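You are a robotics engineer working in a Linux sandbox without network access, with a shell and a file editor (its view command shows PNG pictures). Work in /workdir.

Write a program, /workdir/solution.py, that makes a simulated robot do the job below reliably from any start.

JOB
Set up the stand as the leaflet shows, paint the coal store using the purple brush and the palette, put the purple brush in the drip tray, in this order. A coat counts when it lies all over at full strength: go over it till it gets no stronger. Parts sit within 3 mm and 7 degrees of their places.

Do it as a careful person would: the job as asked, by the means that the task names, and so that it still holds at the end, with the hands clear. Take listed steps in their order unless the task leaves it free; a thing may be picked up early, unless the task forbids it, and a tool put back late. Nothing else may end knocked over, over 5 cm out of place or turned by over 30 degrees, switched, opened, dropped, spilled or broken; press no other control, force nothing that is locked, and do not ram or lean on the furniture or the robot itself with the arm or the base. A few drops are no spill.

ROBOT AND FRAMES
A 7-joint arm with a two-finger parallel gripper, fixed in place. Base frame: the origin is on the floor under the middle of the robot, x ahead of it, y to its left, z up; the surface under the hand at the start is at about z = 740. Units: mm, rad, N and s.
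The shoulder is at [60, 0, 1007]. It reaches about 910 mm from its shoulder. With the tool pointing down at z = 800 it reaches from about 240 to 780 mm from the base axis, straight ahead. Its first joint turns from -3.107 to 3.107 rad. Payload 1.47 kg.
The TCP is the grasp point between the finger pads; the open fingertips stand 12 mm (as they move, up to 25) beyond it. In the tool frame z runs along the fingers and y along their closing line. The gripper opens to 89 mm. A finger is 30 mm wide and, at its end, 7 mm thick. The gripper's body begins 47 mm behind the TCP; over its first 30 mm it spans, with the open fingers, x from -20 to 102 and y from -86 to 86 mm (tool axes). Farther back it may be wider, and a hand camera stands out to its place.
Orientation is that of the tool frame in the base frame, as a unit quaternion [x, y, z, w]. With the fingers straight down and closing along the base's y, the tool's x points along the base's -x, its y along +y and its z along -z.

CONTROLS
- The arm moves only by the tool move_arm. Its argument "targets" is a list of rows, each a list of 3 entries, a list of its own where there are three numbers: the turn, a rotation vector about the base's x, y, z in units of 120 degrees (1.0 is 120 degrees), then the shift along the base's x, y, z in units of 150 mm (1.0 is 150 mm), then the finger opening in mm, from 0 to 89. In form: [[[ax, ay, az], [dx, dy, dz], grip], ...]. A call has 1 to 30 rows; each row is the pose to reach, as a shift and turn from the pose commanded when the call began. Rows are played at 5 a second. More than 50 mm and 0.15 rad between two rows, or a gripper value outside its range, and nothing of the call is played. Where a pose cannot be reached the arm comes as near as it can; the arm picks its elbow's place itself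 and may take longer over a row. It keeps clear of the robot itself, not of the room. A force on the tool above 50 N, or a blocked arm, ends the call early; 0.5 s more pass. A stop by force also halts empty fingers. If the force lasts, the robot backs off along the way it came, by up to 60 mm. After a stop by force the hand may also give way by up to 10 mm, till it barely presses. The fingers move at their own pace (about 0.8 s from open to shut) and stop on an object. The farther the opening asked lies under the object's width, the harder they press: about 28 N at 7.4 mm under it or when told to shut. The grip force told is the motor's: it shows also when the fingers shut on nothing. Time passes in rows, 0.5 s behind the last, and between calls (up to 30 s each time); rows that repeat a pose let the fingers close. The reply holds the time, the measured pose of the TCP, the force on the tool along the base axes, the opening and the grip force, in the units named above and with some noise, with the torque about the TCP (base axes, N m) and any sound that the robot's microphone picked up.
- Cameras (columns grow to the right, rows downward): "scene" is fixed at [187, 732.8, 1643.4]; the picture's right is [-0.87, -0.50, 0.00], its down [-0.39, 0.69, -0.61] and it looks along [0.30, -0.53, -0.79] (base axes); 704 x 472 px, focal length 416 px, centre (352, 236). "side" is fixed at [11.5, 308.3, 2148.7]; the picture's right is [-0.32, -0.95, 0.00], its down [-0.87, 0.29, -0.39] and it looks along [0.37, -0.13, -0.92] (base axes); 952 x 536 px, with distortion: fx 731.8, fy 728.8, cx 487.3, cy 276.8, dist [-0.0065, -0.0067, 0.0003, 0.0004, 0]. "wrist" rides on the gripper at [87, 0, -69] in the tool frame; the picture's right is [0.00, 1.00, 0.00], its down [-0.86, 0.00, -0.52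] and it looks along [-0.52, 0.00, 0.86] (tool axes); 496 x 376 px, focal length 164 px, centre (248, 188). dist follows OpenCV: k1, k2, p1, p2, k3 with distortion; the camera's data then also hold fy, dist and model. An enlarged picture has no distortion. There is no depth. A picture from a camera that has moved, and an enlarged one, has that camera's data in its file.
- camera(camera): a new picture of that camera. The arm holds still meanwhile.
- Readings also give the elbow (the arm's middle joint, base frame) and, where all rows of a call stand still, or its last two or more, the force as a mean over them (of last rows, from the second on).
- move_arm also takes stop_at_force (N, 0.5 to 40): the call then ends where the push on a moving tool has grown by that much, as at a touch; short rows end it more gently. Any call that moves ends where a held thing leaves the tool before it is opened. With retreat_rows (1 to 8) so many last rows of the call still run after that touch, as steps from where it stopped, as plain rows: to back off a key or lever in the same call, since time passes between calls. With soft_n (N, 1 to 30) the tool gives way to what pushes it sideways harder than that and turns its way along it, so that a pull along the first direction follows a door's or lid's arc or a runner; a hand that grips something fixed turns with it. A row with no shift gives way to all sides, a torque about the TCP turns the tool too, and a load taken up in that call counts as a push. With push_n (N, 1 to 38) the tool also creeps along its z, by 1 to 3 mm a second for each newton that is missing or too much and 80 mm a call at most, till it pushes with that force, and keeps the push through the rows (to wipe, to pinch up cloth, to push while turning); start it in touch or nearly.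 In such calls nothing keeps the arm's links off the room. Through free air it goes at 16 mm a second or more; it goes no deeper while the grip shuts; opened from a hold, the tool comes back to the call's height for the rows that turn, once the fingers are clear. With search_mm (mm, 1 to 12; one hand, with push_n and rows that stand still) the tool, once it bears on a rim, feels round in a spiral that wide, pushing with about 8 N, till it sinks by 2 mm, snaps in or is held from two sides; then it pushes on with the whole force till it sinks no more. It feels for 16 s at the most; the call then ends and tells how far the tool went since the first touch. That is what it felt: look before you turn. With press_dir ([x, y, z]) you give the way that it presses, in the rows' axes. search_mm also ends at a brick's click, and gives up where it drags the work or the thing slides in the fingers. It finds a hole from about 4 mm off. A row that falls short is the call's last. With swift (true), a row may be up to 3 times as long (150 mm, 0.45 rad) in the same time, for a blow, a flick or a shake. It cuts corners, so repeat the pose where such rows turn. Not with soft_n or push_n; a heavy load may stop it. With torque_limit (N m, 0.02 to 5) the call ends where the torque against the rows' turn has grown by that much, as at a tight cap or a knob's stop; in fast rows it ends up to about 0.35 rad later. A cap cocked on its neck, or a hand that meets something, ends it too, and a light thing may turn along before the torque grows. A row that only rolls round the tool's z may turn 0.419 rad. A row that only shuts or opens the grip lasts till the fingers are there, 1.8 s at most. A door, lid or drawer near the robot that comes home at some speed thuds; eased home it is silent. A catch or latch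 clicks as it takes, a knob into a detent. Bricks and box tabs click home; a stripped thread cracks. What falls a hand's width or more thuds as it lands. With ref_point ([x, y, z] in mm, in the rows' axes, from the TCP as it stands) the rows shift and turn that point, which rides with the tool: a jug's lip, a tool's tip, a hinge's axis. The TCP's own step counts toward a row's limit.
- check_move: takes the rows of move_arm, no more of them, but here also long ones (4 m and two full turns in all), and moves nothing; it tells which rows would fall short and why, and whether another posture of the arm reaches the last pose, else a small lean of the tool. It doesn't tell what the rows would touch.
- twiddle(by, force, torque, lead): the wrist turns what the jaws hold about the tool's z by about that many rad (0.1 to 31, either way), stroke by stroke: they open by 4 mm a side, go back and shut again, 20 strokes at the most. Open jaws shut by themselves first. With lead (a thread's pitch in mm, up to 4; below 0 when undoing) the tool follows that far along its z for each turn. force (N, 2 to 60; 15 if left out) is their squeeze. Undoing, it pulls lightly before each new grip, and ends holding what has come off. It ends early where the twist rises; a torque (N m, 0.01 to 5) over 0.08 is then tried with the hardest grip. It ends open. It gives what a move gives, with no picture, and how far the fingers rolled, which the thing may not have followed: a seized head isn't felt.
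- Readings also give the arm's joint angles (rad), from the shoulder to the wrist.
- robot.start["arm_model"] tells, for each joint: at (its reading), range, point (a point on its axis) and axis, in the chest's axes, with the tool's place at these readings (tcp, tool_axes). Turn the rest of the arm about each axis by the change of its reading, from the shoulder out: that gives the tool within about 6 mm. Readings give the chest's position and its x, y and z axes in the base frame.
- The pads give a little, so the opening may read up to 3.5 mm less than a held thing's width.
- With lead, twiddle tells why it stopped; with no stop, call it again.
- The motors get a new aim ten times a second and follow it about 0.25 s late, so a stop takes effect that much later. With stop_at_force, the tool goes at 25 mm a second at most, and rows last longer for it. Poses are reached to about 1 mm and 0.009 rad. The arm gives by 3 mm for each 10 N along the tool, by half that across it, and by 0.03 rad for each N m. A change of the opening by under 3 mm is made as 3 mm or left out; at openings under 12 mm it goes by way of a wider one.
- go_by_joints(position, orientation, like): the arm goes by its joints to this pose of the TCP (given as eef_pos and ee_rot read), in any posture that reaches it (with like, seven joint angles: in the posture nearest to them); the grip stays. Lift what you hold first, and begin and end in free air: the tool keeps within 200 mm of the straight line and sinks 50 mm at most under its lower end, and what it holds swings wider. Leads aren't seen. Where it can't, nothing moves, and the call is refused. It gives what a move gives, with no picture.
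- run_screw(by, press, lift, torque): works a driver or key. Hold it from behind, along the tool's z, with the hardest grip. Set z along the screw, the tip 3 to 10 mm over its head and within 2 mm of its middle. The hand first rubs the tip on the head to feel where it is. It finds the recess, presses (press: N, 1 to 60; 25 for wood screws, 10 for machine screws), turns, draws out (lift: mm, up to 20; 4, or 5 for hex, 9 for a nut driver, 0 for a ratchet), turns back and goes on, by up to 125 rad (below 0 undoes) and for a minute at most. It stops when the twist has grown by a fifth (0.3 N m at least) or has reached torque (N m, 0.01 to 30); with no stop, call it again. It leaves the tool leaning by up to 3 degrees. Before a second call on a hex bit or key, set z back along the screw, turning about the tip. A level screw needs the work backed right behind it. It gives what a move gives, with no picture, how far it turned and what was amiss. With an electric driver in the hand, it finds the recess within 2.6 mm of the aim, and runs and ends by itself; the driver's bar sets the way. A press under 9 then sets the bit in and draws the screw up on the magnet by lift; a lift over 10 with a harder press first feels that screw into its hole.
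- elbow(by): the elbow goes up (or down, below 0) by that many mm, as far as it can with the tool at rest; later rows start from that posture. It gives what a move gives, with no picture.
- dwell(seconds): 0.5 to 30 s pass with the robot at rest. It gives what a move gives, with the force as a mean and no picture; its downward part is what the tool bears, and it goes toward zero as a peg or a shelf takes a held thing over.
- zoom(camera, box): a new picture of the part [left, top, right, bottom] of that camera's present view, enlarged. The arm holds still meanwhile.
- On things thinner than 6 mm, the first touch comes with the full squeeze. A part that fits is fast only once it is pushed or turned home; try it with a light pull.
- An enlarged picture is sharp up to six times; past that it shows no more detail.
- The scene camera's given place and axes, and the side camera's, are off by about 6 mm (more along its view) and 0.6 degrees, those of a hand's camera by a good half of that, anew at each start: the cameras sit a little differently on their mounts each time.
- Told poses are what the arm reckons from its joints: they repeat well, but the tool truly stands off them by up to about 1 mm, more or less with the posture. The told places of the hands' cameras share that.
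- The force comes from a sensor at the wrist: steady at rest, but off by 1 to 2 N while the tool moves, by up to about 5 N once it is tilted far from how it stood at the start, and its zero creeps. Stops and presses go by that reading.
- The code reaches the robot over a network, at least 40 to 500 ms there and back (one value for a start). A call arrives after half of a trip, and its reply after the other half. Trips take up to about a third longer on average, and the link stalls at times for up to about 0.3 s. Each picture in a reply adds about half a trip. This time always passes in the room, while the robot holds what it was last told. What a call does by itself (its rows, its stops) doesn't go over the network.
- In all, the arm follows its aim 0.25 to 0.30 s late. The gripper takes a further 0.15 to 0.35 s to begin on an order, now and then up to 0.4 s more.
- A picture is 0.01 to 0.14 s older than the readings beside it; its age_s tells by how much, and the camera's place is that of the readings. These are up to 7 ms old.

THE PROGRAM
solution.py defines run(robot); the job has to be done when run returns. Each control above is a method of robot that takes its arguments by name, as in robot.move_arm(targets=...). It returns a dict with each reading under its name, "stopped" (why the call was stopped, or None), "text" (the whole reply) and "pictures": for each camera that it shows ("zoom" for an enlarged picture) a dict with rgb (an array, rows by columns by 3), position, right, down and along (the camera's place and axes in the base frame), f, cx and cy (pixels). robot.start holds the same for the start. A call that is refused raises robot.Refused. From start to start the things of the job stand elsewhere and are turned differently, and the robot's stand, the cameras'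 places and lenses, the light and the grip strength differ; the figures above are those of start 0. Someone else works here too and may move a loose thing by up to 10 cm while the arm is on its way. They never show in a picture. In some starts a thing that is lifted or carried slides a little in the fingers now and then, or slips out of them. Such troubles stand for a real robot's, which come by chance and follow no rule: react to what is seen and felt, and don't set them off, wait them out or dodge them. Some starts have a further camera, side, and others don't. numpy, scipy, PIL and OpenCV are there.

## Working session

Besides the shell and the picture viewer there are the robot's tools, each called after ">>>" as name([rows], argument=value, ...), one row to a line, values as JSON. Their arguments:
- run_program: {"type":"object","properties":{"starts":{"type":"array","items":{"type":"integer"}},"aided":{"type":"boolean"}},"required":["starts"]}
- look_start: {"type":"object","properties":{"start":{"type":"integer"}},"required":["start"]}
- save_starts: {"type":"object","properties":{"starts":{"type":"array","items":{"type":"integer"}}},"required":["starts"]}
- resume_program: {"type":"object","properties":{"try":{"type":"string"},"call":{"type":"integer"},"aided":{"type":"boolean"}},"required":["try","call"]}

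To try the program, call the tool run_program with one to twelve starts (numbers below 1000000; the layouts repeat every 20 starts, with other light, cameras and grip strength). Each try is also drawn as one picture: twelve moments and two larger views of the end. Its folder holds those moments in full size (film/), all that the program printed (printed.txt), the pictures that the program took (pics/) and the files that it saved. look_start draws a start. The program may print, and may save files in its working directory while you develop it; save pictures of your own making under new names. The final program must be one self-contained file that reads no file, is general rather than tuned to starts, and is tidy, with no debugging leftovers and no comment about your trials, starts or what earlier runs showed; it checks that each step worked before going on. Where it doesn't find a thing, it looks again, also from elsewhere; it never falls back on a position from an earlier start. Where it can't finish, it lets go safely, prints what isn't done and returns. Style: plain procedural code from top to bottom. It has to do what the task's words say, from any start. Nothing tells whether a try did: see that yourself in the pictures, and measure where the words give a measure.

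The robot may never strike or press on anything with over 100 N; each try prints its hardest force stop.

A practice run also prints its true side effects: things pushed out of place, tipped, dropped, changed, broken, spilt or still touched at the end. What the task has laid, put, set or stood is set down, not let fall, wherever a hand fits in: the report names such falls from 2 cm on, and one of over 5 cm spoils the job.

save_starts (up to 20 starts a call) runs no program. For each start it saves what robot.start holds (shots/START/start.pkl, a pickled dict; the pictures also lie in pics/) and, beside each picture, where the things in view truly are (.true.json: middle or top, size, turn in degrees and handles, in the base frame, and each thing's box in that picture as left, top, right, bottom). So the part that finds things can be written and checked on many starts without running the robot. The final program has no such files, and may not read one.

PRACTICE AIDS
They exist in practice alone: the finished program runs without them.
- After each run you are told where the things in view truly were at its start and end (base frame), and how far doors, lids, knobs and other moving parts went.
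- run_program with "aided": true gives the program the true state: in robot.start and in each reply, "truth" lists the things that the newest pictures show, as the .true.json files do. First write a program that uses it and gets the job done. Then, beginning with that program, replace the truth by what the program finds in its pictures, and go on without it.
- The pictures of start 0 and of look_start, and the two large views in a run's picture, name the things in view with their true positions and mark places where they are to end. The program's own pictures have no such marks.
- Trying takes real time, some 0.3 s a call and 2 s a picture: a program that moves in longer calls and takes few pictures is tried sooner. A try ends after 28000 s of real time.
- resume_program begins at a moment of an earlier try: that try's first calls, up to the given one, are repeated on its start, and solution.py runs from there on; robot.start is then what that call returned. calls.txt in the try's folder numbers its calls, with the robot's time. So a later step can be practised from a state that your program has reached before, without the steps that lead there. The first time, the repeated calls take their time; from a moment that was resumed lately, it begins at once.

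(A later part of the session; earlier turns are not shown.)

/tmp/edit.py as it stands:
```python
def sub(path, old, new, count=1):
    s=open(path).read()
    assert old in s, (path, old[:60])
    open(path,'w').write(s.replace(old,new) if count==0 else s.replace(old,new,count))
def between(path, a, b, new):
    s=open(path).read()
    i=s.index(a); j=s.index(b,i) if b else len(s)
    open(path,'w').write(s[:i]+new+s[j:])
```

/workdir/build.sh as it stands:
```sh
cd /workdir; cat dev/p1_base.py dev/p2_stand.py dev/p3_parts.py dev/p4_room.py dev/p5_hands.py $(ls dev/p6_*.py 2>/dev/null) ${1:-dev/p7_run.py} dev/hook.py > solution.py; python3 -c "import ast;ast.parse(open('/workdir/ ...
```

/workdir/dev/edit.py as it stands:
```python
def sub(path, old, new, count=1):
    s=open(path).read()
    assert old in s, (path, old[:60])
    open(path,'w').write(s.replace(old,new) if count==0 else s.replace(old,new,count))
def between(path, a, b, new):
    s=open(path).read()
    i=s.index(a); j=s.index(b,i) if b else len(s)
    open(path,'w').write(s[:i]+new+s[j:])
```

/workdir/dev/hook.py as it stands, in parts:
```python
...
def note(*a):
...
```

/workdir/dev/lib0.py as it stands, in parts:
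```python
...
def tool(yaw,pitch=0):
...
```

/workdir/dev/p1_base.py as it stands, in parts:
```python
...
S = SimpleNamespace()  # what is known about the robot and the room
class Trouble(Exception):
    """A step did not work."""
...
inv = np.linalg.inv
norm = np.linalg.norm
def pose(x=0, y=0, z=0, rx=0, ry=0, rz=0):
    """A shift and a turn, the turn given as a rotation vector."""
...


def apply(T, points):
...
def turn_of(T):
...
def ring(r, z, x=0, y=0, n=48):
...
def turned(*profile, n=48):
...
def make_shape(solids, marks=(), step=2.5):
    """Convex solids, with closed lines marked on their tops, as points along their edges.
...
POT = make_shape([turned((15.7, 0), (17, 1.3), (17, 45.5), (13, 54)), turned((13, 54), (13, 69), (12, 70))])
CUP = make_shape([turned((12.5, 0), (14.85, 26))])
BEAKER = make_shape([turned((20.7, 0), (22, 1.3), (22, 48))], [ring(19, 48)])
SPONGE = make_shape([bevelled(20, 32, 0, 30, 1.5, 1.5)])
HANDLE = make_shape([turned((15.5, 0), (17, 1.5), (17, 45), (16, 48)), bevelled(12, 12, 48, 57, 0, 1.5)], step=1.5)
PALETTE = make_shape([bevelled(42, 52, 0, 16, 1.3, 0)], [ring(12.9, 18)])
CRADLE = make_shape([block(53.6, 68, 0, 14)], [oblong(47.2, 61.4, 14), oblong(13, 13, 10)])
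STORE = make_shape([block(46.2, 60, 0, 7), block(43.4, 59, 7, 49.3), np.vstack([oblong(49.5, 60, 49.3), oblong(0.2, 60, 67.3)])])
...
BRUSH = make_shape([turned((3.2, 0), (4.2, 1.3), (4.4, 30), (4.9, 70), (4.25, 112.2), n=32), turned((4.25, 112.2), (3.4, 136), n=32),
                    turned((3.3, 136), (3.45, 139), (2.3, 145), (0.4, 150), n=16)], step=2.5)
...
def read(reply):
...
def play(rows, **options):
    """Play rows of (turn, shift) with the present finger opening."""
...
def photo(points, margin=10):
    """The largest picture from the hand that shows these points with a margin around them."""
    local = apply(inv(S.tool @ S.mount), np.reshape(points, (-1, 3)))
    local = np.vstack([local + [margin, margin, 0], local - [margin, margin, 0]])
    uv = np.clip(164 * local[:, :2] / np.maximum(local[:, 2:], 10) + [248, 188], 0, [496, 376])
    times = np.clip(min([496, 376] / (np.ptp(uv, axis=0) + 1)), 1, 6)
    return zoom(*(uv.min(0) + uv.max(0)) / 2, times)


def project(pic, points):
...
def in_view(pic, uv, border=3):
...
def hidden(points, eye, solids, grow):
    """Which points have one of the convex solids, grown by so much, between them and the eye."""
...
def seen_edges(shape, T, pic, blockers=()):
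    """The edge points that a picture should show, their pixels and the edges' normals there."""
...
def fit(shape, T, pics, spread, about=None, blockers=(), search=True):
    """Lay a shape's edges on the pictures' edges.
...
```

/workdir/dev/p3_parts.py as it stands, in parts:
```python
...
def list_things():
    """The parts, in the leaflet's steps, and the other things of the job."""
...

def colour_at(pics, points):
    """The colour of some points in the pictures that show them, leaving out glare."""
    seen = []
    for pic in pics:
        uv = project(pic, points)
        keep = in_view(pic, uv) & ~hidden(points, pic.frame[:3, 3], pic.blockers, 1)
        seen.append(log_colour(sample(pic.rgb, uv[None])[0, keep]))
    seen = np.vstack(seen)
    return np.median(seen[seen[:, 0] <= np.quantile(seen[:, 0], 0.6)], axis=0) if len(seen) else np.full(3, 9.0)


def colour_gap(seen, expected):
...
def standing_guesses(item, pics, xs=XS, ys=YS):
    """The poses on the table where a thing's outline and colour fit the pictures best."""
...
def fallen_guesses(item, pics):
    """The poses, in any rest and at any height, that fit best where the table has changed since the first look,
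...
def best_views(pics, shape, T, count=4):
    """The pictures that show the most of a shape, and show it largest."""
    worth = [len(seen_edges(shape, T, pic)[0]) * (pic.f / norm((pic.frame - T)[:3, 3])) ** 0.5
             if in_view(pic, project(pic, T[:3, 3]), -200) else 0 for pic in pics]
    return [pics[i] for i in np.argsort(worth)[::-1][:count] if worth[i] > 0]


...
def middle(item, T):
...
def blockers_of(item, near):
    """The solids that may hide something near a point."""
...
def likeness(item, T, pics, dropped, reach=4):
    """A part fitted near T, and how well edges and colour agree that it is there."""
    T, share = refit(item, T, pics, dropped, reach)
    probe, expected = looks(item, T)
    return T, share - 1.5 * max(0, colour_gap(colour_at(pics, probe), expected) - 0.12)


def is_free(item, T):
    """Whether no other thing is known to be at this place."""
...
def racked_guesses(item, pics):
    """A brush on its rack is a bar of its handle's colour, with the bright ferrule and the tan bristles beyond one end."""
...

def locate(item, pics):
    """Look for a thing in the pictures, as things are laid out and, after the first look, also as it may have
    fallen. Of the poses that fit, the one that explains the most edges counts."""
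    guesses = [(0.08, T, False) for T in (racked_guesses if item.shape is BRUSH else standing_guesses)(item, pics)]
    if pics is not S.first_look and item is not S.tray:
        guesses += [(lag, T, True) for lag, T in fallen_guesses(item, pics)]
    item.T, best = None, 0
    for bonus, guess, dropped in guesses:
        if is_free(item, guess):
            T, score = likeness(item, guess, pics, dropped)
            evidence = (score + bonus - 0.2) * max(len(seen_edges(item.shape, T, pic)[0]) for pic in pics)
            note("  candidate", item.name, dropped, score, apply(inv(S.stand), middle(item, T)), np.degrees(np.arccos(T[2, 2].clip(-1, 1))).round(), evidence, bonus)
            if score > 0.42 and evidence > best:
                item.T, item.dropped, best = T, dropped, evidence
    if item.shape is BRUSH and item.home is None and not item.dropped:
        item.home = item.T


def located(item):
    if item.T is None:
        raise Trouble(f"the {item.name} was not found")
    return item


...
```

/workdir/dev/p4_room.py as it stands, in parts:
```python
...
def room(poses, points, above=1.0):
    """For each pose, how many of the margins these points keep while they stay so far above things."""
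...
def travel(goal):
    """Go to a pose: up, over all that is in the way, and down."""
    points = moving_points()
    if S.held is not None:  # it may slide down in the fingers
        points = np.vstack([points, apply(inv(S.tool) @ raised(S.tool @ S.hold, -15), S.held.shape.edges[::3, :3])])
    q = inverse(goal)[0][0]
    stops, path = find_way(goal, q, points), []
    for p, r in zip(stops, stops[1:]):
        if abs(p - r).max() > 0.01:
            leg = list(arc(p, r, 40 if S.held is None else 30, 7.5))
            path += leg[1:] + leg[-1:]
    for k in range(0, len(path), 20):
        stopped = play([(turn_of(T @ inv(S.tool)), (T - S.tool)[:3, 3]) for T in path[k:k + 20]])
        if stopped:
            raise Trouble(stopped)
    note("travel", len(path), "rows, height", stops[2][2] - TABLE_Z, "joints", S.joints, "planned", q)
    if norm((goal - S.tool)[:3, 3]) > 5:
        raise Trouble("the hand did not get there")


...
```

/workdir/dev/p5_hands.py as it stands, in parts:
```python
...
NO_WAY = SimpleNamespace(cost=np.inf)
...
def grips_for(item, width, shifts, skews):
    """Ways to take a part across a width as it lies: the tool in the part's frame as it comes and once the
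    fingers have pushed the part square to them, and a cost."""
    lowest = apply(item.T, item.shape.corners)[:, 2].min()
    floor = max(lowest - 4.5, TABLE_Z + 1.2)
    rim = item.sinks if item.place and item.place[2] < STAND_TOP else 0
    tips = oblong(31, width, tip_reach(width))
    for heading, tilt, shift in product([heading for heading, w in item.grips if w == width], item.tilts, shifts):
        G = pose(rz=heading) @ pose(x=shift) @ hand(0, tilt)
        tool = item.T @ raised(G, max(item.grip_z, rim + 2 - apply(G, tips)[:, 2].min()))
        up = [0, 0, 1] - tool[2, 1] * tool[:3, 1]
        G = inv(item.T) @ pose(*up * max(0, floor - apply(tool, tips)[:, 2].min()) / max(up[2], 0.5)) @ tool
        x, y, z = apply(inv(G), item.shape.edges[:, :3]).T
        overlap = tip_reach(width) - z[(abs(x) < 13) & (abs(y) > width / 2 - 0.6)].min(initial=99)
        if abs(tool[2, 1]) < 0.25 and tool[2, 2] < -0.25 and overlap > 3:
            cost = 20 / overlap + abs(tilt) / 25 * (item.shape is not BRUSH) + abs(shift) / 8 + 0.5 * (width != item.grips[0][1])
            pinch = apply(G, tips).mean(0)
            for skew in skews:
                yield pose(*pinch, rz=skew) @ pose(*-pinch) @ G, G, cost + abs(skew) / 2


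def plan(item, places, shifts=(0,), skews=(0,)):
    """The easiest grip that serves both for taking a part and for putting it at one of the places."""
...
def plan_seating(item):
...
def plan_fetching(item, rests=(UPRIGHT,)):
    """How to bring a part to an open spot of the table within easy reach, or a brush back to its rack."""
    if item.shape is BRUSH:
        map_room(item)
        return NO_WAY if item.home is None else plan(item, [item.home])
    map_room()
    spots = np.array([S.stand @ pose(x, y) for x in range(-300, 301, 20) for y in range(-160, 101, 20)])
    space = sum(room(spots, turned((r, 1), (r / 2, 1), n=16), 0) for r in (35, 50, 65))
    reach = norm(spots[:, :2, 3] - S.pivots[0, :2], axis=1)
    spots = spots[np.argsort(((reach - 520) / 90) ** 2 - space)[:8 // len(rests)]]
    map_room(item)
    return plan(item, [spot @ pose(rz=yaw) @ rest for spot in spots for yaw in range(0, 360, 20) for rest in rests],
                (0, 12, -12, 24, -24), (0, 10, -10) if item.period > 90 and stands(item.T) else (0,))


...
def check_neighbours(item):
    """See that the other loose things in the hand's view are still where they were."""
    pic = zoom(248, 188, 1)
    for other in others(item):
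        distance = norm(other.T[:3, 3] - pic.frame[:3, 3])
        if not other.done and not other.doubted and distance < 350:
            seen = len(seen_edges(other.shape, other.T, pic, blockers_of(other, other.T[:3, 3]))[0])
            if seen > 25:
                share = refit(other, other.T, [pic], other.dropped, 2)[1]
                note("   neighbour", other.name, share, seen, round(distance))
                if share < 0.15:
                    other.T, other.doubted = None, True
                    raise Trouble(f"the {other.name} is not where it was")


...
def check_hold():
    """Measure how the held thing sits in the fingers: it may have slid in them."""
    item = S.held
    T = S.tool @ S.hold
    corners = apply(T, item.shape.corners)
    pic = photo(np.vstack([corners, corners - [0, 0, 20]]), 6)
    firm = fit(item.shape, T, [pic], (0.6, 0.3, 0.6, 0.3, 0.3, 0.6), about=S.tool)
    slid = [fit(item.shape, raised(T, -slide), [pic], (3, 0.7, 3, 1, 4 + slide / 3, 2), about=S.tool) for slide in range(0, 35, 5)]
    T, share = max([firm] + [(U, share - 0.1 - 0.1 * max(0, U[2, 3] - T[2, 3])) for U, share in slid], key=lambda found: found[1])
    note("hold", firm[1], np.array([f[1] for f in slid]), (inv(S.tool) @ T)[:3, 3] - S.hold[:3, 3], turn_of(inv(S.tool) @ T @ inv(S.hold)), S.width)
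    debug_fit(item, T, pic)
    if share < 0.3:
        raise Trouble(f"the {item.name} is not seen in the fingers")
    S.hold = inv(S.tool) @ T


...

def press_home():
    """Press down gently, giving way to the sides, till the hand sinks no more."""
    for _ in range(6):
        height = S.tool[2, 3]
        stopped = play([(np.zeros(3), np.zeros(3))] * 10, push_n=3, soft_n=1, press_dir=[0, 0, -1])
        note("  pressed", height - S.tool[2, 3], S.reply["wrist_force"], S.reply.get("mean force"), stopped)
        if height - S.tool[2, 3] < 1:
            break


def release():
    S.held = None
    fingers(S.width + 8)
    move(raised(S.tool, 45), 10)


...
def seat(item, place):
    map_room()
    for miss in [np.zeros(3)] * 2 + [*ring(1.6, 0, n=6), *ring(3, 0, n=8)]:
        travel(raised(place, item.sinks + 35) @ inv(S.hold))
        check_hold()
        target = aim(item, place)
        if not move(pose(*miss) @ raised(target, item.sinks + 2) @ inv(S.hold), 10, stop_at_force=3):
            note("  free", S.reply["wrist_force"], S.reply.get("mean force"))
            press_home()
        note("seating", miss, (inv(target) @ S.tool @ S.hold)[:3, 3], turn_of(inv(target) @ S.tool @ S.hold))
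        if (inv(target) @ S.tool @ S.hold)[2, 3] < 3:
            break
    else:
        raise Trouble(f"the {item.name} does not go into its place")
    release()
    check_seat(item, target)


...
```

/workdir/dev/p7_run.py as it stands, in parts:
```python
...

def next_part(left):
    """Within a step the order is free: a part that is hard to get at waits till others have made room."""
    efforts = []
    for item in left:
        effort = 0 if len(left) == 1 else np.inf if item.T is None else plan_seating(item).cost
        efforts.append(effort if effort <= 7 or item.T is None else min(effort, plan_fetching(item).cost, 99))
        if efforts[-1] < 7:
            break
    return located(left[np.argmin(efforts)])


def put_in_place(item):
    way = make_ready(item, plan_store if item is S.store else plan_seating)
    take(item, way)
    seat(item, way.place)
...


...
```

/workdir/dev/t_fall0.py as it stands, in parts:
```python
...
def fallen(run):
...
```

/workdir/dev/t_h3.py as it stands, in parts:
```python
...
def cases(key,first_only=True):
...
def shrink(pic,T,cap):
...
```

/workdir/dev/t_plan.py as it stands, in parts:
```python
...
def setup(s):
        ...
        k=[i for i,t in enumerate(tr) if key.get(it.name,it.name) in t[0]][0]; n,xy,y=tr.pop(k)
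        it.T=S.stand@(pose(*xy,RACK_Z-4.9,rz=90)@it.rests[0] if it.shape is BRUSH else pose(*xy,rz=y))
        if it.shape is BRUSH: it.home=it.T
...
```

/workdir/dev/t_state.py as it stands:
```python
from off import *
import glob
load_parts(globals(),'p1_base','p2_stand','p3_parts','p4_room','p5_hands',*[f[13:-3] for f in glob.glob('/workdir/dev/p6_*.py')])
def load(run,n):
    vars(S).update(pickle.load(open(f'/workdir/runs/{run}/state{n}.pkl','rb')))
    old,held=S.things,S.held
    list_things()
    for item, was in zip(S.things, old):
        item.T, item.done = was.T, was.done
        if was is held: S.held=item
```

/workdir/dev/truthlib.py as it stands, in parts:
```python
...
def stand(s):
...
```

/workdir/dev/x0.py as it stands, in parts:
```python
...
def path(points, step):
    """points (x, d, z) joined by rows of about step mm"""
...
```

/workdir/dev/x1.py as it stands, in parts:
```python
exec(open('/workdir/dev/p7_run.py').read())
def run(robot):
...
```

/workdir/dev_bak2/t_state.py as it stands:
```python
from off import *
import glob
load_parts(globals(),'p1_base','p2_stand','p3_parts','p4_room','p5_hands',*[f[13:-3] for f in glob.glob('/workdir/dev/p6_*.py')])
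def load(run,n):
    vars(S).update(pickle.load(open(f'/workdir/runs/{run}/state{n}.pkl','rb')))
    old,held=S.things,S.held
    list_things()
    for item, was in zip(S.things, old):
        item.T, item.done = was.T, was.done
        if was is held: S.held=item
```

```bash
cd /workdir/dev; cat > t_h4.py <<'EOF'
from t_h3 import *
list_things()
CUP2=make_shape([turned((12.5,0),(14.95,26))],[ring(14.1,26)])
for key,shape in (('pot',POT),('sponge',SPONGE),('beaker',BEAKER),('handle',HANDLE),('palette',PALETTE),('cradle',CRADLE),('store',STORE),('brush',BRUSH),('cup',CUP2)):
  C=cases(key)[:40]
  conf=[d for f in sorted(glob.glob('/workdir/runs/03[45]_*/fit*.pkl')) for d in [pickle.load(open(f,'rb'))] if key in d['name'] and not d['held'] and d['T'][2,3]<760 and (key=='brush' or d['T'][2,3]<743)][:40]
  for cap in (9,2.5):
      o=[]
      for run,pic,T in C:
        p=shrink(pic,T,cap); tool=pic.tool
        firm=fit(shape,T,[p],(0.6,0.3,0.6,0.3,0.3,0.6),about=tool)
        U,s=fit(shape,T,[p],(3,.7,3,1,4,2),about=tool)
        o.append([firm[1],s,*(inv(tool)@U-inv(tool)@T)[:3,3]])
      o=np.array(o)
      it=SimpleNamespace(shape=shape,period=90 if key=='handle' else 0 if key in('pot','cup','beaker','brush') else 180,height=50)
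      c=np.array([fit(shape,d['T'],[shrink(d['pic'],d['T'],cap)],(3,3,.7,0,0,3*(it.period>0)) if key!='brush' else (.7,3,3,2,0,0))[1] for d in conf])
      print(key,len(C),cap,'firm',np.quantile(o[:,0],[.1,.5]),'slid wins',(o[:,1]-o[:,0]>.1).sum(),'free med',np.median(o[:,2:5],0),'mad',np.median(abs(o[:,2:5]-np.median(o[:,2:5],0)),0),'confirm',np.sort(c)[[0,1,2,len(c)//2]],flush=True)
EOF
python3 t_h4.py
```

```text
pot 40 9 firm [0.74 0.82] slid wins 1 free med [-0.07  0.05 -0.04] mad [0.15 0.14 0.16] confirm [0.61 0.7  0.7  0.79]
pot 40 2.5 firm [0.73 0.79] slid wins 1 free med [-0.09  0.04 -0.  ] mad [0.14 0.14 0.18] confirm [0.62 0.68 0.7  0.78]
sponge 20 9 firm [0.46 0.81] slid wins 5 free med [-0.1   0.02  0.17] mad [0.24 0.03 0.19] confirm [0.79 0.81 0.83 0.89]
sponge 20 2.5 firm [0.59 0.86] slid wins 2 free med [ 0.06  0.   -0.04] mad [0.22 0.01 0.26] confirm [0.77 0.77 0.77 0.86]
beaker 18 9 firm [0.81 0.87] slid wins 1 free med [-0.07 -0.03  0.04] mad [0.1  0.15 0.12] confirm [0.89 0.91 0.92 0.95]
beaker 18 2.5 firm [0.81 0.9 ] slid wins 1 free med [-0.1  -0.03  0.06] mad [0.11 0.16 0.14] confirm [0.86 0.87 0.89 0.95]
handle 19 9 firm [0.81 0.86] slid wins 1 free med [-0.19 -0.01  0.01] mad [0.15 0.12 0.12] confirm [0.77 0.79 0.84 0.87]
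handle 19 2.5 firm [0.77 0.81] slid wins 1 free med [-0.2  -0.01  0.01] mad [0.14 0.11 0.13] confirm [0.8  0.82 0.82 0.86]
palette 18 9 firm [0.8  0.83] slid wins 9 free med [-0.06 -0.09 -0.03] mad [0.19 0.12 0.1 ] confirm [0.9  0.94 0.94 0.95]
palette 18 2.5 firm [0.83 0.93] slid wins 2 free med [-0.05 -0.06 -0.05] mad [0.18 0.11 0.14] confirm [0.88 0.92 0.93 0.97]
cradle 22 9 firm [0.82 0.93] slid wins 2 free med [-0.12 -0.07  0.03] mad [0.15 0.11 0.14] confirm [0.89 0.93 0.94 0.98]
cradle 22 2.5 firm [0.72 0.89] slid wins 3 free med [-0.11 -0.07  0.06] mad [0.16 0.1  0.14] confirm [0.91 0.93 0.94 0.97]
store 9 9 firm [0.42 0.82] slid wins 3 free med [ 0.08 -0.07 -0.7 ] mad [0.12 0.19 0.23] confirm [0.61 0.61 0.63 0.84]
store 9 2.5 firm [0.46 0.81] slid wins 3 free med [ 0.07 -0.07 -0.59] mad [0.11 0.2  0.34] confirm [0.61 0.61 0.63 0.87]
brush 28 9 firm [0.67 0.87] slid wins 0 free med [ 0.05 -0.03 -0.7 ] mad [0.28 0.21 0.42] confirm [0.61 0.62 0.64 0.83]
brush 28 2.5 firm [0.67 0.87] slid wins 0 free med [ 0.06 -0.04 -0.65] mad [0.28 0.2  0.37] confirm [0.62 0.64 0.65 0.83]
cup 37 9 firm [0.43 0.5 ] slid wins 8 free med [-0.51  0.   -0.42] mad [0.32 0.19 0.31] confirm [0.22 0.45 0.47 0.56]
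cup 37 2.5 firm [0.57 0.68] slid wins 2 free med [-0.33 -0.04 -0.48] mad [0.26 0.16 0.26] confirm [0.23 0.46 0.49 0.59]
```

```bash
cd /workdir/dev; python3 - <<'EOF'
from edit import *
sub('p1_base.py','(14.85, 26))])','(14.5, 26))])')
sub('p1_base.py','''    """The largest picture from the hand that shows these points with a margin around them."""''','''    """The largest picture from the hand, up to 2.5 pixels a mm, that shows these points with a margin around them."""''')
sub('p1_base.py','''    times = np.clip(min([496, 376] / (np.ptp(uv, axis=0) + 1)), 1, 6)''','''    times = np.clip(min(*[496, 376] / (np.ptp(uv, axis=0) + 1), 2.5 * local[:, 2].mean() / 164), 1, 6)''')
sub('p3_parts.py','''def colour_at(pics, points):''','''def colour_at(pics, points, blockers=()):''')
sub('p3_parts.py','''~hidden(points, pic.frame[:3, 3], pic.blockers, 1)
        seen''','''~hidden(points, pic.frame[:3, 3], [*pic.blockers, *blockers], 1)
        seen''')
sub('p3_parts.py','''    worth = [len(seen_edges(shape, T, pic)[0]) * (pic.f / norm((pic.frame - T)[:3, 3])) ** 0.5
             if in_view(pic, project(pic, T[:3, 3]), -200) else 0 for pic in pics]
''','''    worth = [len(seen_edges(shape, T, pic)[0]) * (pic.f / norm((pic.frame - T)[:3, 3])) ** 0.5 for pic in pics]
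''')
sub('p3_parts.py','''colour_gap(colour_at(pics, probe), expected)''','''colour_gap(colour_at(pics, probe, blockers_of(item, T[:3, 3])), expected)''')
between('p3_parts.py','def locate(item, pics):','def located(','''def edges_in_sight(item, T, pics):
    blockers = blockers_of(item, T[:3, 3])
    return max((len(seen_edges(item.shape, T, pic, blockers)[0]) for pic in best_views(pics, item.shape, T)), default=0)


def pick_guess(item, pics, guesses, dropped, least=0.42):
    """Of the guesses that fit, the one that explains the most edges: that evidence, its pose, and dropped."""
    best = 0, None, False
    for bonus, guess in guesses:
        if is_free(item, guess):
            T, score = likeness(item, guess, pics, dropped)
            evidence = (score + bonus - 0.2) * edges_in_sight(item, T, pics)
            note("  candidate", item.name, dropped, score, apply(inv(S.stand), middle(item, T)), np.degrees(np.arccos(T[2, 2].clip(-1, 1))).round(), evidence, bonus)
            if score > least and evidence > best[0]:
                best = evidence, T, dropped
    return best


def locate(item, pics):
    """Look for a thing in the pictures, as things are laid out and, after the first look, also as it may have fallen."""
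    if item.shape is BRUSH:
        guesses = [(0.5, T) for T in racked_guesses(item, pics) if item.home is None or norm((T - item.home)[:3, 3]) < 15]
        best = pick_guess(item, pics, guesses, False, 0.2)
        item.home = best[1] if item.home is None else item.home
    else:
        best = pick_guess(item, pics, [(0.08, T) for T in standing_guesses(item, pics)], False)
    if pics is not S.first_look and item is not S.tray:
        places = [(0, S.stand @ pose(*twin.place)) for twin in S.parts if twin.shape is item.shape]
        best = max(best, pick_guess(item, pics, fallen_guesses(item, pics) + places, True), key=lambda found: found[0])
    _, item.T, item.dropped = best


''')
sub('p5_hands.py','''            seen = len(seen_edges(other.shape, other.T, pic, blockers_of(other, other.T[:3, 3]))[0])
''','''            seen = edges_in_sight(other, other.T, [pic])
''')
sub('p5_hands.py','''+ 0.5 * (width != item.grips[0][1])
''','''
            if width != item.grips[0][1]:
                cost += 3 if item is S.store else 0.5  # the store's eaves give a poor hold
''')
sub('p5_hands.py','abs(shift) / 8 \n','abs(shift) / 8\n')
sub('p5_hands.py','corners - [0, 0, 20]','corners - [0, 0, 10]')
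sub('p5_hands.py','for slide in range(0, 35, 5)]','for slide in (0, 4, 8, 12)]')
sub('p5_hands.py','(3, 0.7, 3, 1, 4 + slide / 3, 2)','(3, 0.7, 3, 1.5, 4 + slide / 3, 2)')
between('p5_hands.py','def press_home():','def release():','''def press_home():
    """From free air, press down gently, giving way to the sides, till the hand sinks no more."""
    push = max(1, 3 + S.reply["wrist_force"][2])  # the sensor's zero shifts as the hand leans
    for _ in range(6):
        height = S.tool[2, 3]
        stopped = play([(np.zeros(3), np.zeros(3))] * 10, push_n=push, soft_n=1, press_dir=[0, 0, -1])
        note("  pressed", height - S.tool[2, 3], S.reply["wrist_force"], S.reply.get("mean force"), stopped)
        if height - S.tool[2, 3] < 1:
            break


''')
sub('p5_hands.py','''        if (inv(target) @ S.tool @ S.hold)[2, 3] < 3:''','''        if (inv(target) @ S.tool @ S.hold)[2, 3] < 2.5:''')
between('p7_run.py','def next_part(left):','def put_in_place','''def next_part(left):
    """Within a step the order is free: a fallen part is cleared away first, and one that is hard to get at
    waits till others have made room."""
    efforts = []
    left = sorted(left, key=lambda item: not item.dropped)
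    for item in left:
        effort = 0 if len(left) == 1 else np.inf if item.T is None else plan_seating(item).cost
        efforts.append(effort if effort < 7 or item.T is None else min(effort, plan_fetching(item).cost, 99))
        if efforts[-1] < (99 if item.dropped else 7):
            return located(item)
    return located(left[np.argmin(efforts)])


''')
sub('p4_room.py','''    for k in range(0, len(path), 20):
        stopped = play([(turn_of(T @ inv(S.tool)), (T - S.tool)[:3, 3]) for T in path[k:k + 20]])
        if stopped:
            raise Trouble(stopped)
''','''    for k in range(0, len(path), 12):
        stopped = play([(turn_of(T @ inv(S.tool)), (T - S.tool)[:3, 3]) for T in path[k:k + 12]])
        if stopped:
            raise Trouble(stopped)
        if abs(S.joints[2]) > 0.9:
            note("   elbow before", S.joints, S.reply["elbow"], S.tool[:3, 3])
            read(S.robot.elbow(by=200))
            note("   elbow after ", S.joints, S.reply["elbow"], S.tool[:3, 3], S.reply["text"][:200].replace("\\n", " "))
''')
EOF
cat > t_bp.py <<'EOF'
from t_plan import *
import t_plan
t_plan.note=lambda *a:None
def tl(p): return 'inf' if np.isinf(p.cost) else f"{p.cost:.1f} t{np.degrees(np.arctan2(p.grip[2, 0], -p.grip[2, 2])):.0f}"
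for s in map(int,sys.argv[1:]):
    setup(s); out=[]
    for it in S.parts[:-2]: it.T=S.stand@pose(*it.place)
    for it in S.parts[-2:]:
        p=plan_seating(it); out.append(tl(p)+f" {(inv(S.stand)@it.T)[:2,3].round()}")
        it.T=S.stand@pose(*it.place)
    print(s,out,flush=True)
EOF
sed -i 's/pose(\*xy,RACK_Z-4.9,rz=90)@/pose(*xy,RACK_Z-4.9)@/' t_plan.py; python3 t_bp.py $(seq 0 19)
```

```text
0 ['5.1 t-56 [-181. -160.]', '6.6 t58 [-181. -118.]']
1 ['5.4 t58 [-181. -160.]', '5.5 t58 [-181. -119.]']
2 ['4.6 t-48 [-181. -160.]', '5.9 t58 [-181. -118.]']
3 ['4.6 t-48 [-181. -160.]', '5.7 t58 [-181. -117.]']
4 ['4.7 t-48 [-181. -160.]', '5.7 t58 [-181. -117.]']
5 ['5.3 t58 [-181. -160.]', '5.4 t58 [-180. -118.]']
6 ['4.8 t-48 [-181. -160.]', '5.7 t58 [-181. -117.]']
7 ['5.5 t-56 [-181. -160.]', '5.8 t58 [-181. -119.]']
8 ['5.2 t-56 [-181. -160.]', '7.3 t90 [-181. -118.]']
9 ['5.2 t-56 [-181. -160.]', '7.3 t90 [-181. -118.]']
10 ['5.2 t-56 [-181. -160.]', '7.3 t90 [-181. -118.]']
11 ['5.4 t-48 [-181. -160.]', '7.5 t90 [-181. -118.]']
12 ['5.2 t-56 [-181. -160.]', '7.2 t90 [-181. -118.]']
13 ['5.5 t-48 [-181. -160.]', '5.6 t58 [-181. -119.]']
14 ['5.1 t-56 [-181. -160.]', '6.6 t58 [-181. -118.]']
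15 ['4.5 t-48 [-181. -160.]', '5.3 t58 [-181. -118.]']
16 ['6.1 t-48 [-181. -160.]', '8.5 t90 [-181. -118.]']
17 ['5.2 t-56 [-181. -160.]', '5.9 t58 [-181. -118.]']
18 ['5.5 t-56 [-181. -160.]', '5.8 t58 [-181. -119.]']
19 ['5.5 t-48 [-181. -160.]', '5.6 t58 [-181. -119.]']
```

```bash
cd /workdir/dev; python3 - <<'EOF'
from edit import *
sub('p5_hands.py','''        return NO_WAY if item.home is None else plan(item, [item.home])
''','''        return NO_WAY if item.home is None or at_home(item, item.T) else plan(item, [item.home])
''')
sub('p3_parts.py','''if item.home is None or norm((T - item.home)[:3, 3]) < 15]''','''if item.home is None or at_home(item, T)]''')
sub('p3_parts.py','''def edges_in_sight(''','''def at_home(item, T):
    return norm((T - item.home)[:3, 3]) < 15


def edges_in_sight(''')
EOF
cd ..; sh build.sh; printf "035_start6 290\n035_start2 293\n035_start7 267\n" > resume.txt
```

```text
(no output)
```

>>> resume_program(try="035_start6", call=290, aided=true)

```text
start 6: the program ran to its end; ended at 1028 s after 237 calls; force stops 0; side effects: none; picture: runs/036_start6/film.png
truly, at the start (base frame, mm): stubby brown paint pot middle [195.0, 406.0, 775.0], turned -95.0 degrees; stubby red paint pot middle [596.0, 333.0, 775.0], turned 61.0 degrees; stubby cream paint pot middle [117.0, 407.0, 775.0], turned -135.0 degrees; stubby grey paint pot middle [451.0, 536.0, 775.0], turned 16.0 degrees; thimble cup middle [280.0, 198.0, 753.0], turned 80.0 degrees; thimble cup middle [606.0, 131.0, 753.0], turned 73.0 degrees; brush washing beaker middle [271.0, 454.0, 764.0], turned 136.0 degrees; dabbing sponge middle [397.0, 504.0, 755.0], turned -171.0 degrees; wooden painting handle middle [520.0, 7.0, 768.0], turned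 -70.0 degrees; model cradle middle [712.0, 112.0, 747.0], turned 46.0 degrees; coal store middle [675.0, 224.0, 774.0], turned -28.0 degrees; palette middle [584.0, -30.0, 749.0], turned 81.0 degrees; red round brush middle [290.0, 250.0, 756.0], turned 46.0 degrees; red round brush middle [320.0, 280.0, 756.0], turned 46.0 degrees; purple brush middle [465.0, 134.0, 756.0], turned 46.0 degrees; drip tray top [414.0, 102.0, 744.0], turned -45.0 degrees
truly, at the end (base frame, mm): stubby brown paint pot middle [450.0, 386.0, 783.0], turned -96.0 degrees; stubby red paint pot middle [493.0, 344.0, 783.0], turned 136.0 degrees; stubby cream paint pot middle [535.0, 302.0, 783.0], turned -105.0 degrees; stubby grey paint pot middle [578.0, 259.0, 783.0], turned -45.0 degrees; thimble cup middle [383.0, 370.0, 767.0], turned 65.0 degrees; thimble cup middle [350.0, 337.0, 767.0], turned 132.0 degrees; brush washing beaker middle [413.0, 309.0, 776.0], turned 136.0 degrees; dabbing sponge middle [419.0, 417.0, 769.0], turned 135.0 degrees; wooden painting handle middle [448.0, 257.0, 773.0], turned -48.0 degrees; model cradle middle [448.0, 257.0, 800.0], turned -48.0 degrees; coal store middle [448.0, 257.0, 837.0], turned -48.0 degrees; palette middle [501.0, 221.0, 765.0], turned 135.0 degrees; red round brush middle [537.0, 162.0, 819.0], turned 86.0 degrees; red round brush middle [576.0, 201.0, 819.0], turned 101.0 degrees; purple brush middle [416.0, 103.0, 749.0], turned 43.0 degrees; drip tray top [417.0, 104.0, 744.0], turned -45.0 degrees
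```

```bash
cd /workdir; grep -v -E "fit picture|neighbour.* 0\.[5-9]" runs/036_start6/log.txt | head -48 | cut -c1-250; tail -12 runs/036_start6/log.txt | cut -c1-200; grep -c "elbow before" runs/036_start6/log.txt
```

```text
[532.8] RESUMED 035_start6 290
[532.8] CHECKPOINT 290 0
[532.8] plan red brush 5.61 tilt 58.0 at [-19.89  -0.    73.92] width 9.5 place [130.   8.   4.] 135.0
[532.8] plan red brush 5.61 tilt 58.0 at [-19.89  -0.    73.92] width 9.5 place [130.   8.   4.] 135.0
[538.0] travel 6 rows, height 150.2 joints [ 1.07 -0.02 -0.52  2.43  0.66  0.98  0.89] planned [ 0.56 -0.01 -0.    2.43  0.67  0.99  0.88]
[538.0] confirm red brush 0.89 [-0.09 -1.1   0.14] [ 0.36 -0.02  0.  ]
[542.0] confirm red brush 0.86 [-0.24  0.09 -0.04] [-0.04  0.05 -0.  ]
[546.0] gripped 9.5 27.6 [-0.5, 1.5, 0.9]
[553.4]    elbow before [ 1.33 -0.68 -1.09  2.72 -0.38  0.31 -0.51] [65.0, -172.8, 1248.9] [443.7 184.8 940.4]
[555.2]    elbow after  [ 0.8  -0.41 -0.44  2.69  0.68  0.38 -1.28] [25.9, -67.0, 1295.0] [444.2 184.6 940.7] clock: 555.2 eef_pos: [444.2, 184.6, 940.7] ee_rot: [0.822, 0.468, 0.281, -0.162] wrist_force: [-0.8, 0.7, 1.8] wrist_torque: [-0.21, 0.01, 
[558.3]    elbow before [ 0.83  0.59 -1.02  1.93  1.47  1.6  -2.33] [219.9, 107.0, 1234.0] [576.9 181.5 918. ]
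[559.8]    elbow after  [ 0.41  0.41 -0.49  1.94  1.27  1.36 -2.29] [214.0, 41.2, 1258.0] [576.8 181.2 918.2] clock: 559.8 eef_pos: [576.8, 181.2, 918.2] ee_rot: [0.616, 0.619, 0.344, -0.344] wrist_force: [-1.5, 1.5, 2.7] wrist_torque: [-0.45, -0.1, 
[561.1] travel 39 rows, height 201.5 joints [ 0.39  0.5  -0.46  1.95  1.32  1.33 -2.38] planned [-0.03  0.45  0.03  1.96  1.17  1.16 -2.33]
[561.1] hold 0.7 [0.7  0.65 0.65 0.58] [-0.07  0.05 -0.39] [-0.02 -0.04  0.05] 9.5
[561.1] stand here 1.0 [0.46 0.1  0.06]
[564.1]   free [-1.1, 1.6, 2.7] None
[566.8]   pressed 7.7 [-1.2, 1.6, 2.8] [-1.03, 1.53, 2.77] None
[569.5]   pressed 6.7 [-1.4, 1.6, 2.7] [-1.13, 1.6, 2.65] None
[572.2]   pressed 5.3 [-2.2, 1.3, 6.0] [-1.64, 1.53, 3.43] None
[574.9]   pressed 0.0 [-1.8, 1.5, 5.0] [-2.03, 1.36, 5.61] None
[574.9] seating [0. 0. 0.] [-0.32 -0.46  0.12] [0.01 0.05 0.07]
[574.9]       AT red round brush [130.37   8.15  78.63] tilt 0 hand [143.33  -6.04  76.33]
[578.5] seated 0.87 [-0.23  0.17  0.01] [-0.08 -0.13 -0.  ] or 0.87 [-0.31  0.21  0.97] [-0.05 -0.22 -0.  ]
[580.1]       TRUTH red round brush [-106.91 -160.59   15.63] yaw 91.11 tilt 90 foot [750.0, 763.0]
[580.1]       TRUTH red round brush [129.66   7.44  78.63] yaw 146.11 tilt 0 foot [744.0, 894.0]
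[580.1] CHECKPOINT 315 0
[580.1] plan red brush 4.58 tilt -40.0 at [-18.43   0.    73.98] width 9.5 place [130. -48.   4.] 120.0
[588.2] travel 18 rows, height 209.19 joints [ 0.58  0.04 -0.22  2.48  0.84  1.24 -2.55] planned [ 0.37  0.04 -0.    2.48  0.84  1.23 -2.54]
[588.2] confirm red brush 0.86 [ 0.04 -0.86  0.07] [ 0.24 -0.14  0.  ]
[592.2] confirm red brush 0.87 [-0.1  -0.24 -0.25] [-0.07  0.03  0.  ]
[596.2] gripped 9.5 27.6 [-1.0, 1.4, 2.1]
[612.2] travel 51 rows, height 213.8 joints [-0.42  0.15  0.54  2.3   0.99  0.7   1.15] planned [0.08 0.13 0.01 2.29 1.06 0.76 1.1 ]
[612.2] hold 0.96 [0.96 1.   0.78 0.79] [-0.15 -0.3  -0.01] [ 0.09 -0.02 -0.22] 9.5
[612.2] stand here 0.75 [-0.21 -0.15 -0.07]
[615.4]   free [-1.0, 1.0, 1.9] None
[618.1]   pressed 7.2 [-1.1, 1.7, 2.0] [-0.93, 1.45, 2.12] None
[620.8]   pressed 6.5 [-0.9, 1.0, 1.7] [-0.93, 1.22, 1.88] None
[623.5]   pressed 6.0 [-1.0, 1.1, 2.1] [-0.84, 1.27, 1.99] None
[626.2]   pressed 0.4 [-1.5, 1.0, 4.8] [-1.5, 0.97, 4.48] None
[626.2] seating [0. 0. 0.] [ 0.57  0.03 -0.23] [-0.27 -0.21  0.16]
[626.2]       AT red round brush [129.76 -47.72  78.63] tilt 0 hand [138.7  -63.54  75.93]
[629.8] seated 0.91 [ 0.13  0.15 -0.19] [-0.15 -0.13  0.  ] or 0.9 [ 1.18  0.19 -0.22] [-0.13 -0.59 -0.  ]
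[631.4]       TRUTH red round brush [129.76 -47.72  78.63] yaw 131.11 tilt 0 foot [744.0, 894.0]
[631.4]       TRUTH red round brush [129.66   7.44  78.63] yaw 146.11 tilt 0 foot [744.0, 894.0]
[631.4] CHECKPOINT 340 0
[631.4] plan purple brush 6.55 tilt 90.0 at [-15.44  -0.    57.98] width 9.5 place [   0.23 -218.63  115.38] -90.0
[639.1] travel 19 rows, height 206.11 joints [-0.26  0.01  0.62  2.37 -0.01  0.76  1.15] planned [0.36 0.01 0.   2.38 0.   0.76 1.14]
[639.1] confirm purple brush 0.8 [-0.21 -1.96 -0.2 ] [ 0.29 -0.03  0.  ]
[1015.0]    fit picture 42
[1015.0]    fit picture 43
[1015.0] confirm drip tray 0.92 [-0.09 -0.07 -0.3 ] [0.   0.   0.05]
[1015.0] easiest [2.64 3.01]
[1017.6] travel 3 rows, height 99.5 joints [-0.33 -0.05  0.66  2.63  0.04  0.55  1.08] planned [ 0.32 -0.04  0.    2.63 -0.01  0.55  1.11]
[1017.6] hold 0.82 [0.82 0.82 0.65 0.58] [ 0.02 -0.01  0.09] [ 0.01  0.04 -0.02] 9.5
[1017.6]    fit picture 44
[1021.2]       AT purple brush [  86.16 -175.08    8.63] tilt 90 hand [  69.76 -177.23   28.93]
[1024.8]    fit picture 45
[1024.8] confirm purple brush 0.9 [0.05 2.39 0.14] [-0.21 -0.17  0.  ]
[1024.8] in tray [[-74.86   2.39   8.85]
 [ 75.13   2.95   9.29]]
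6
```

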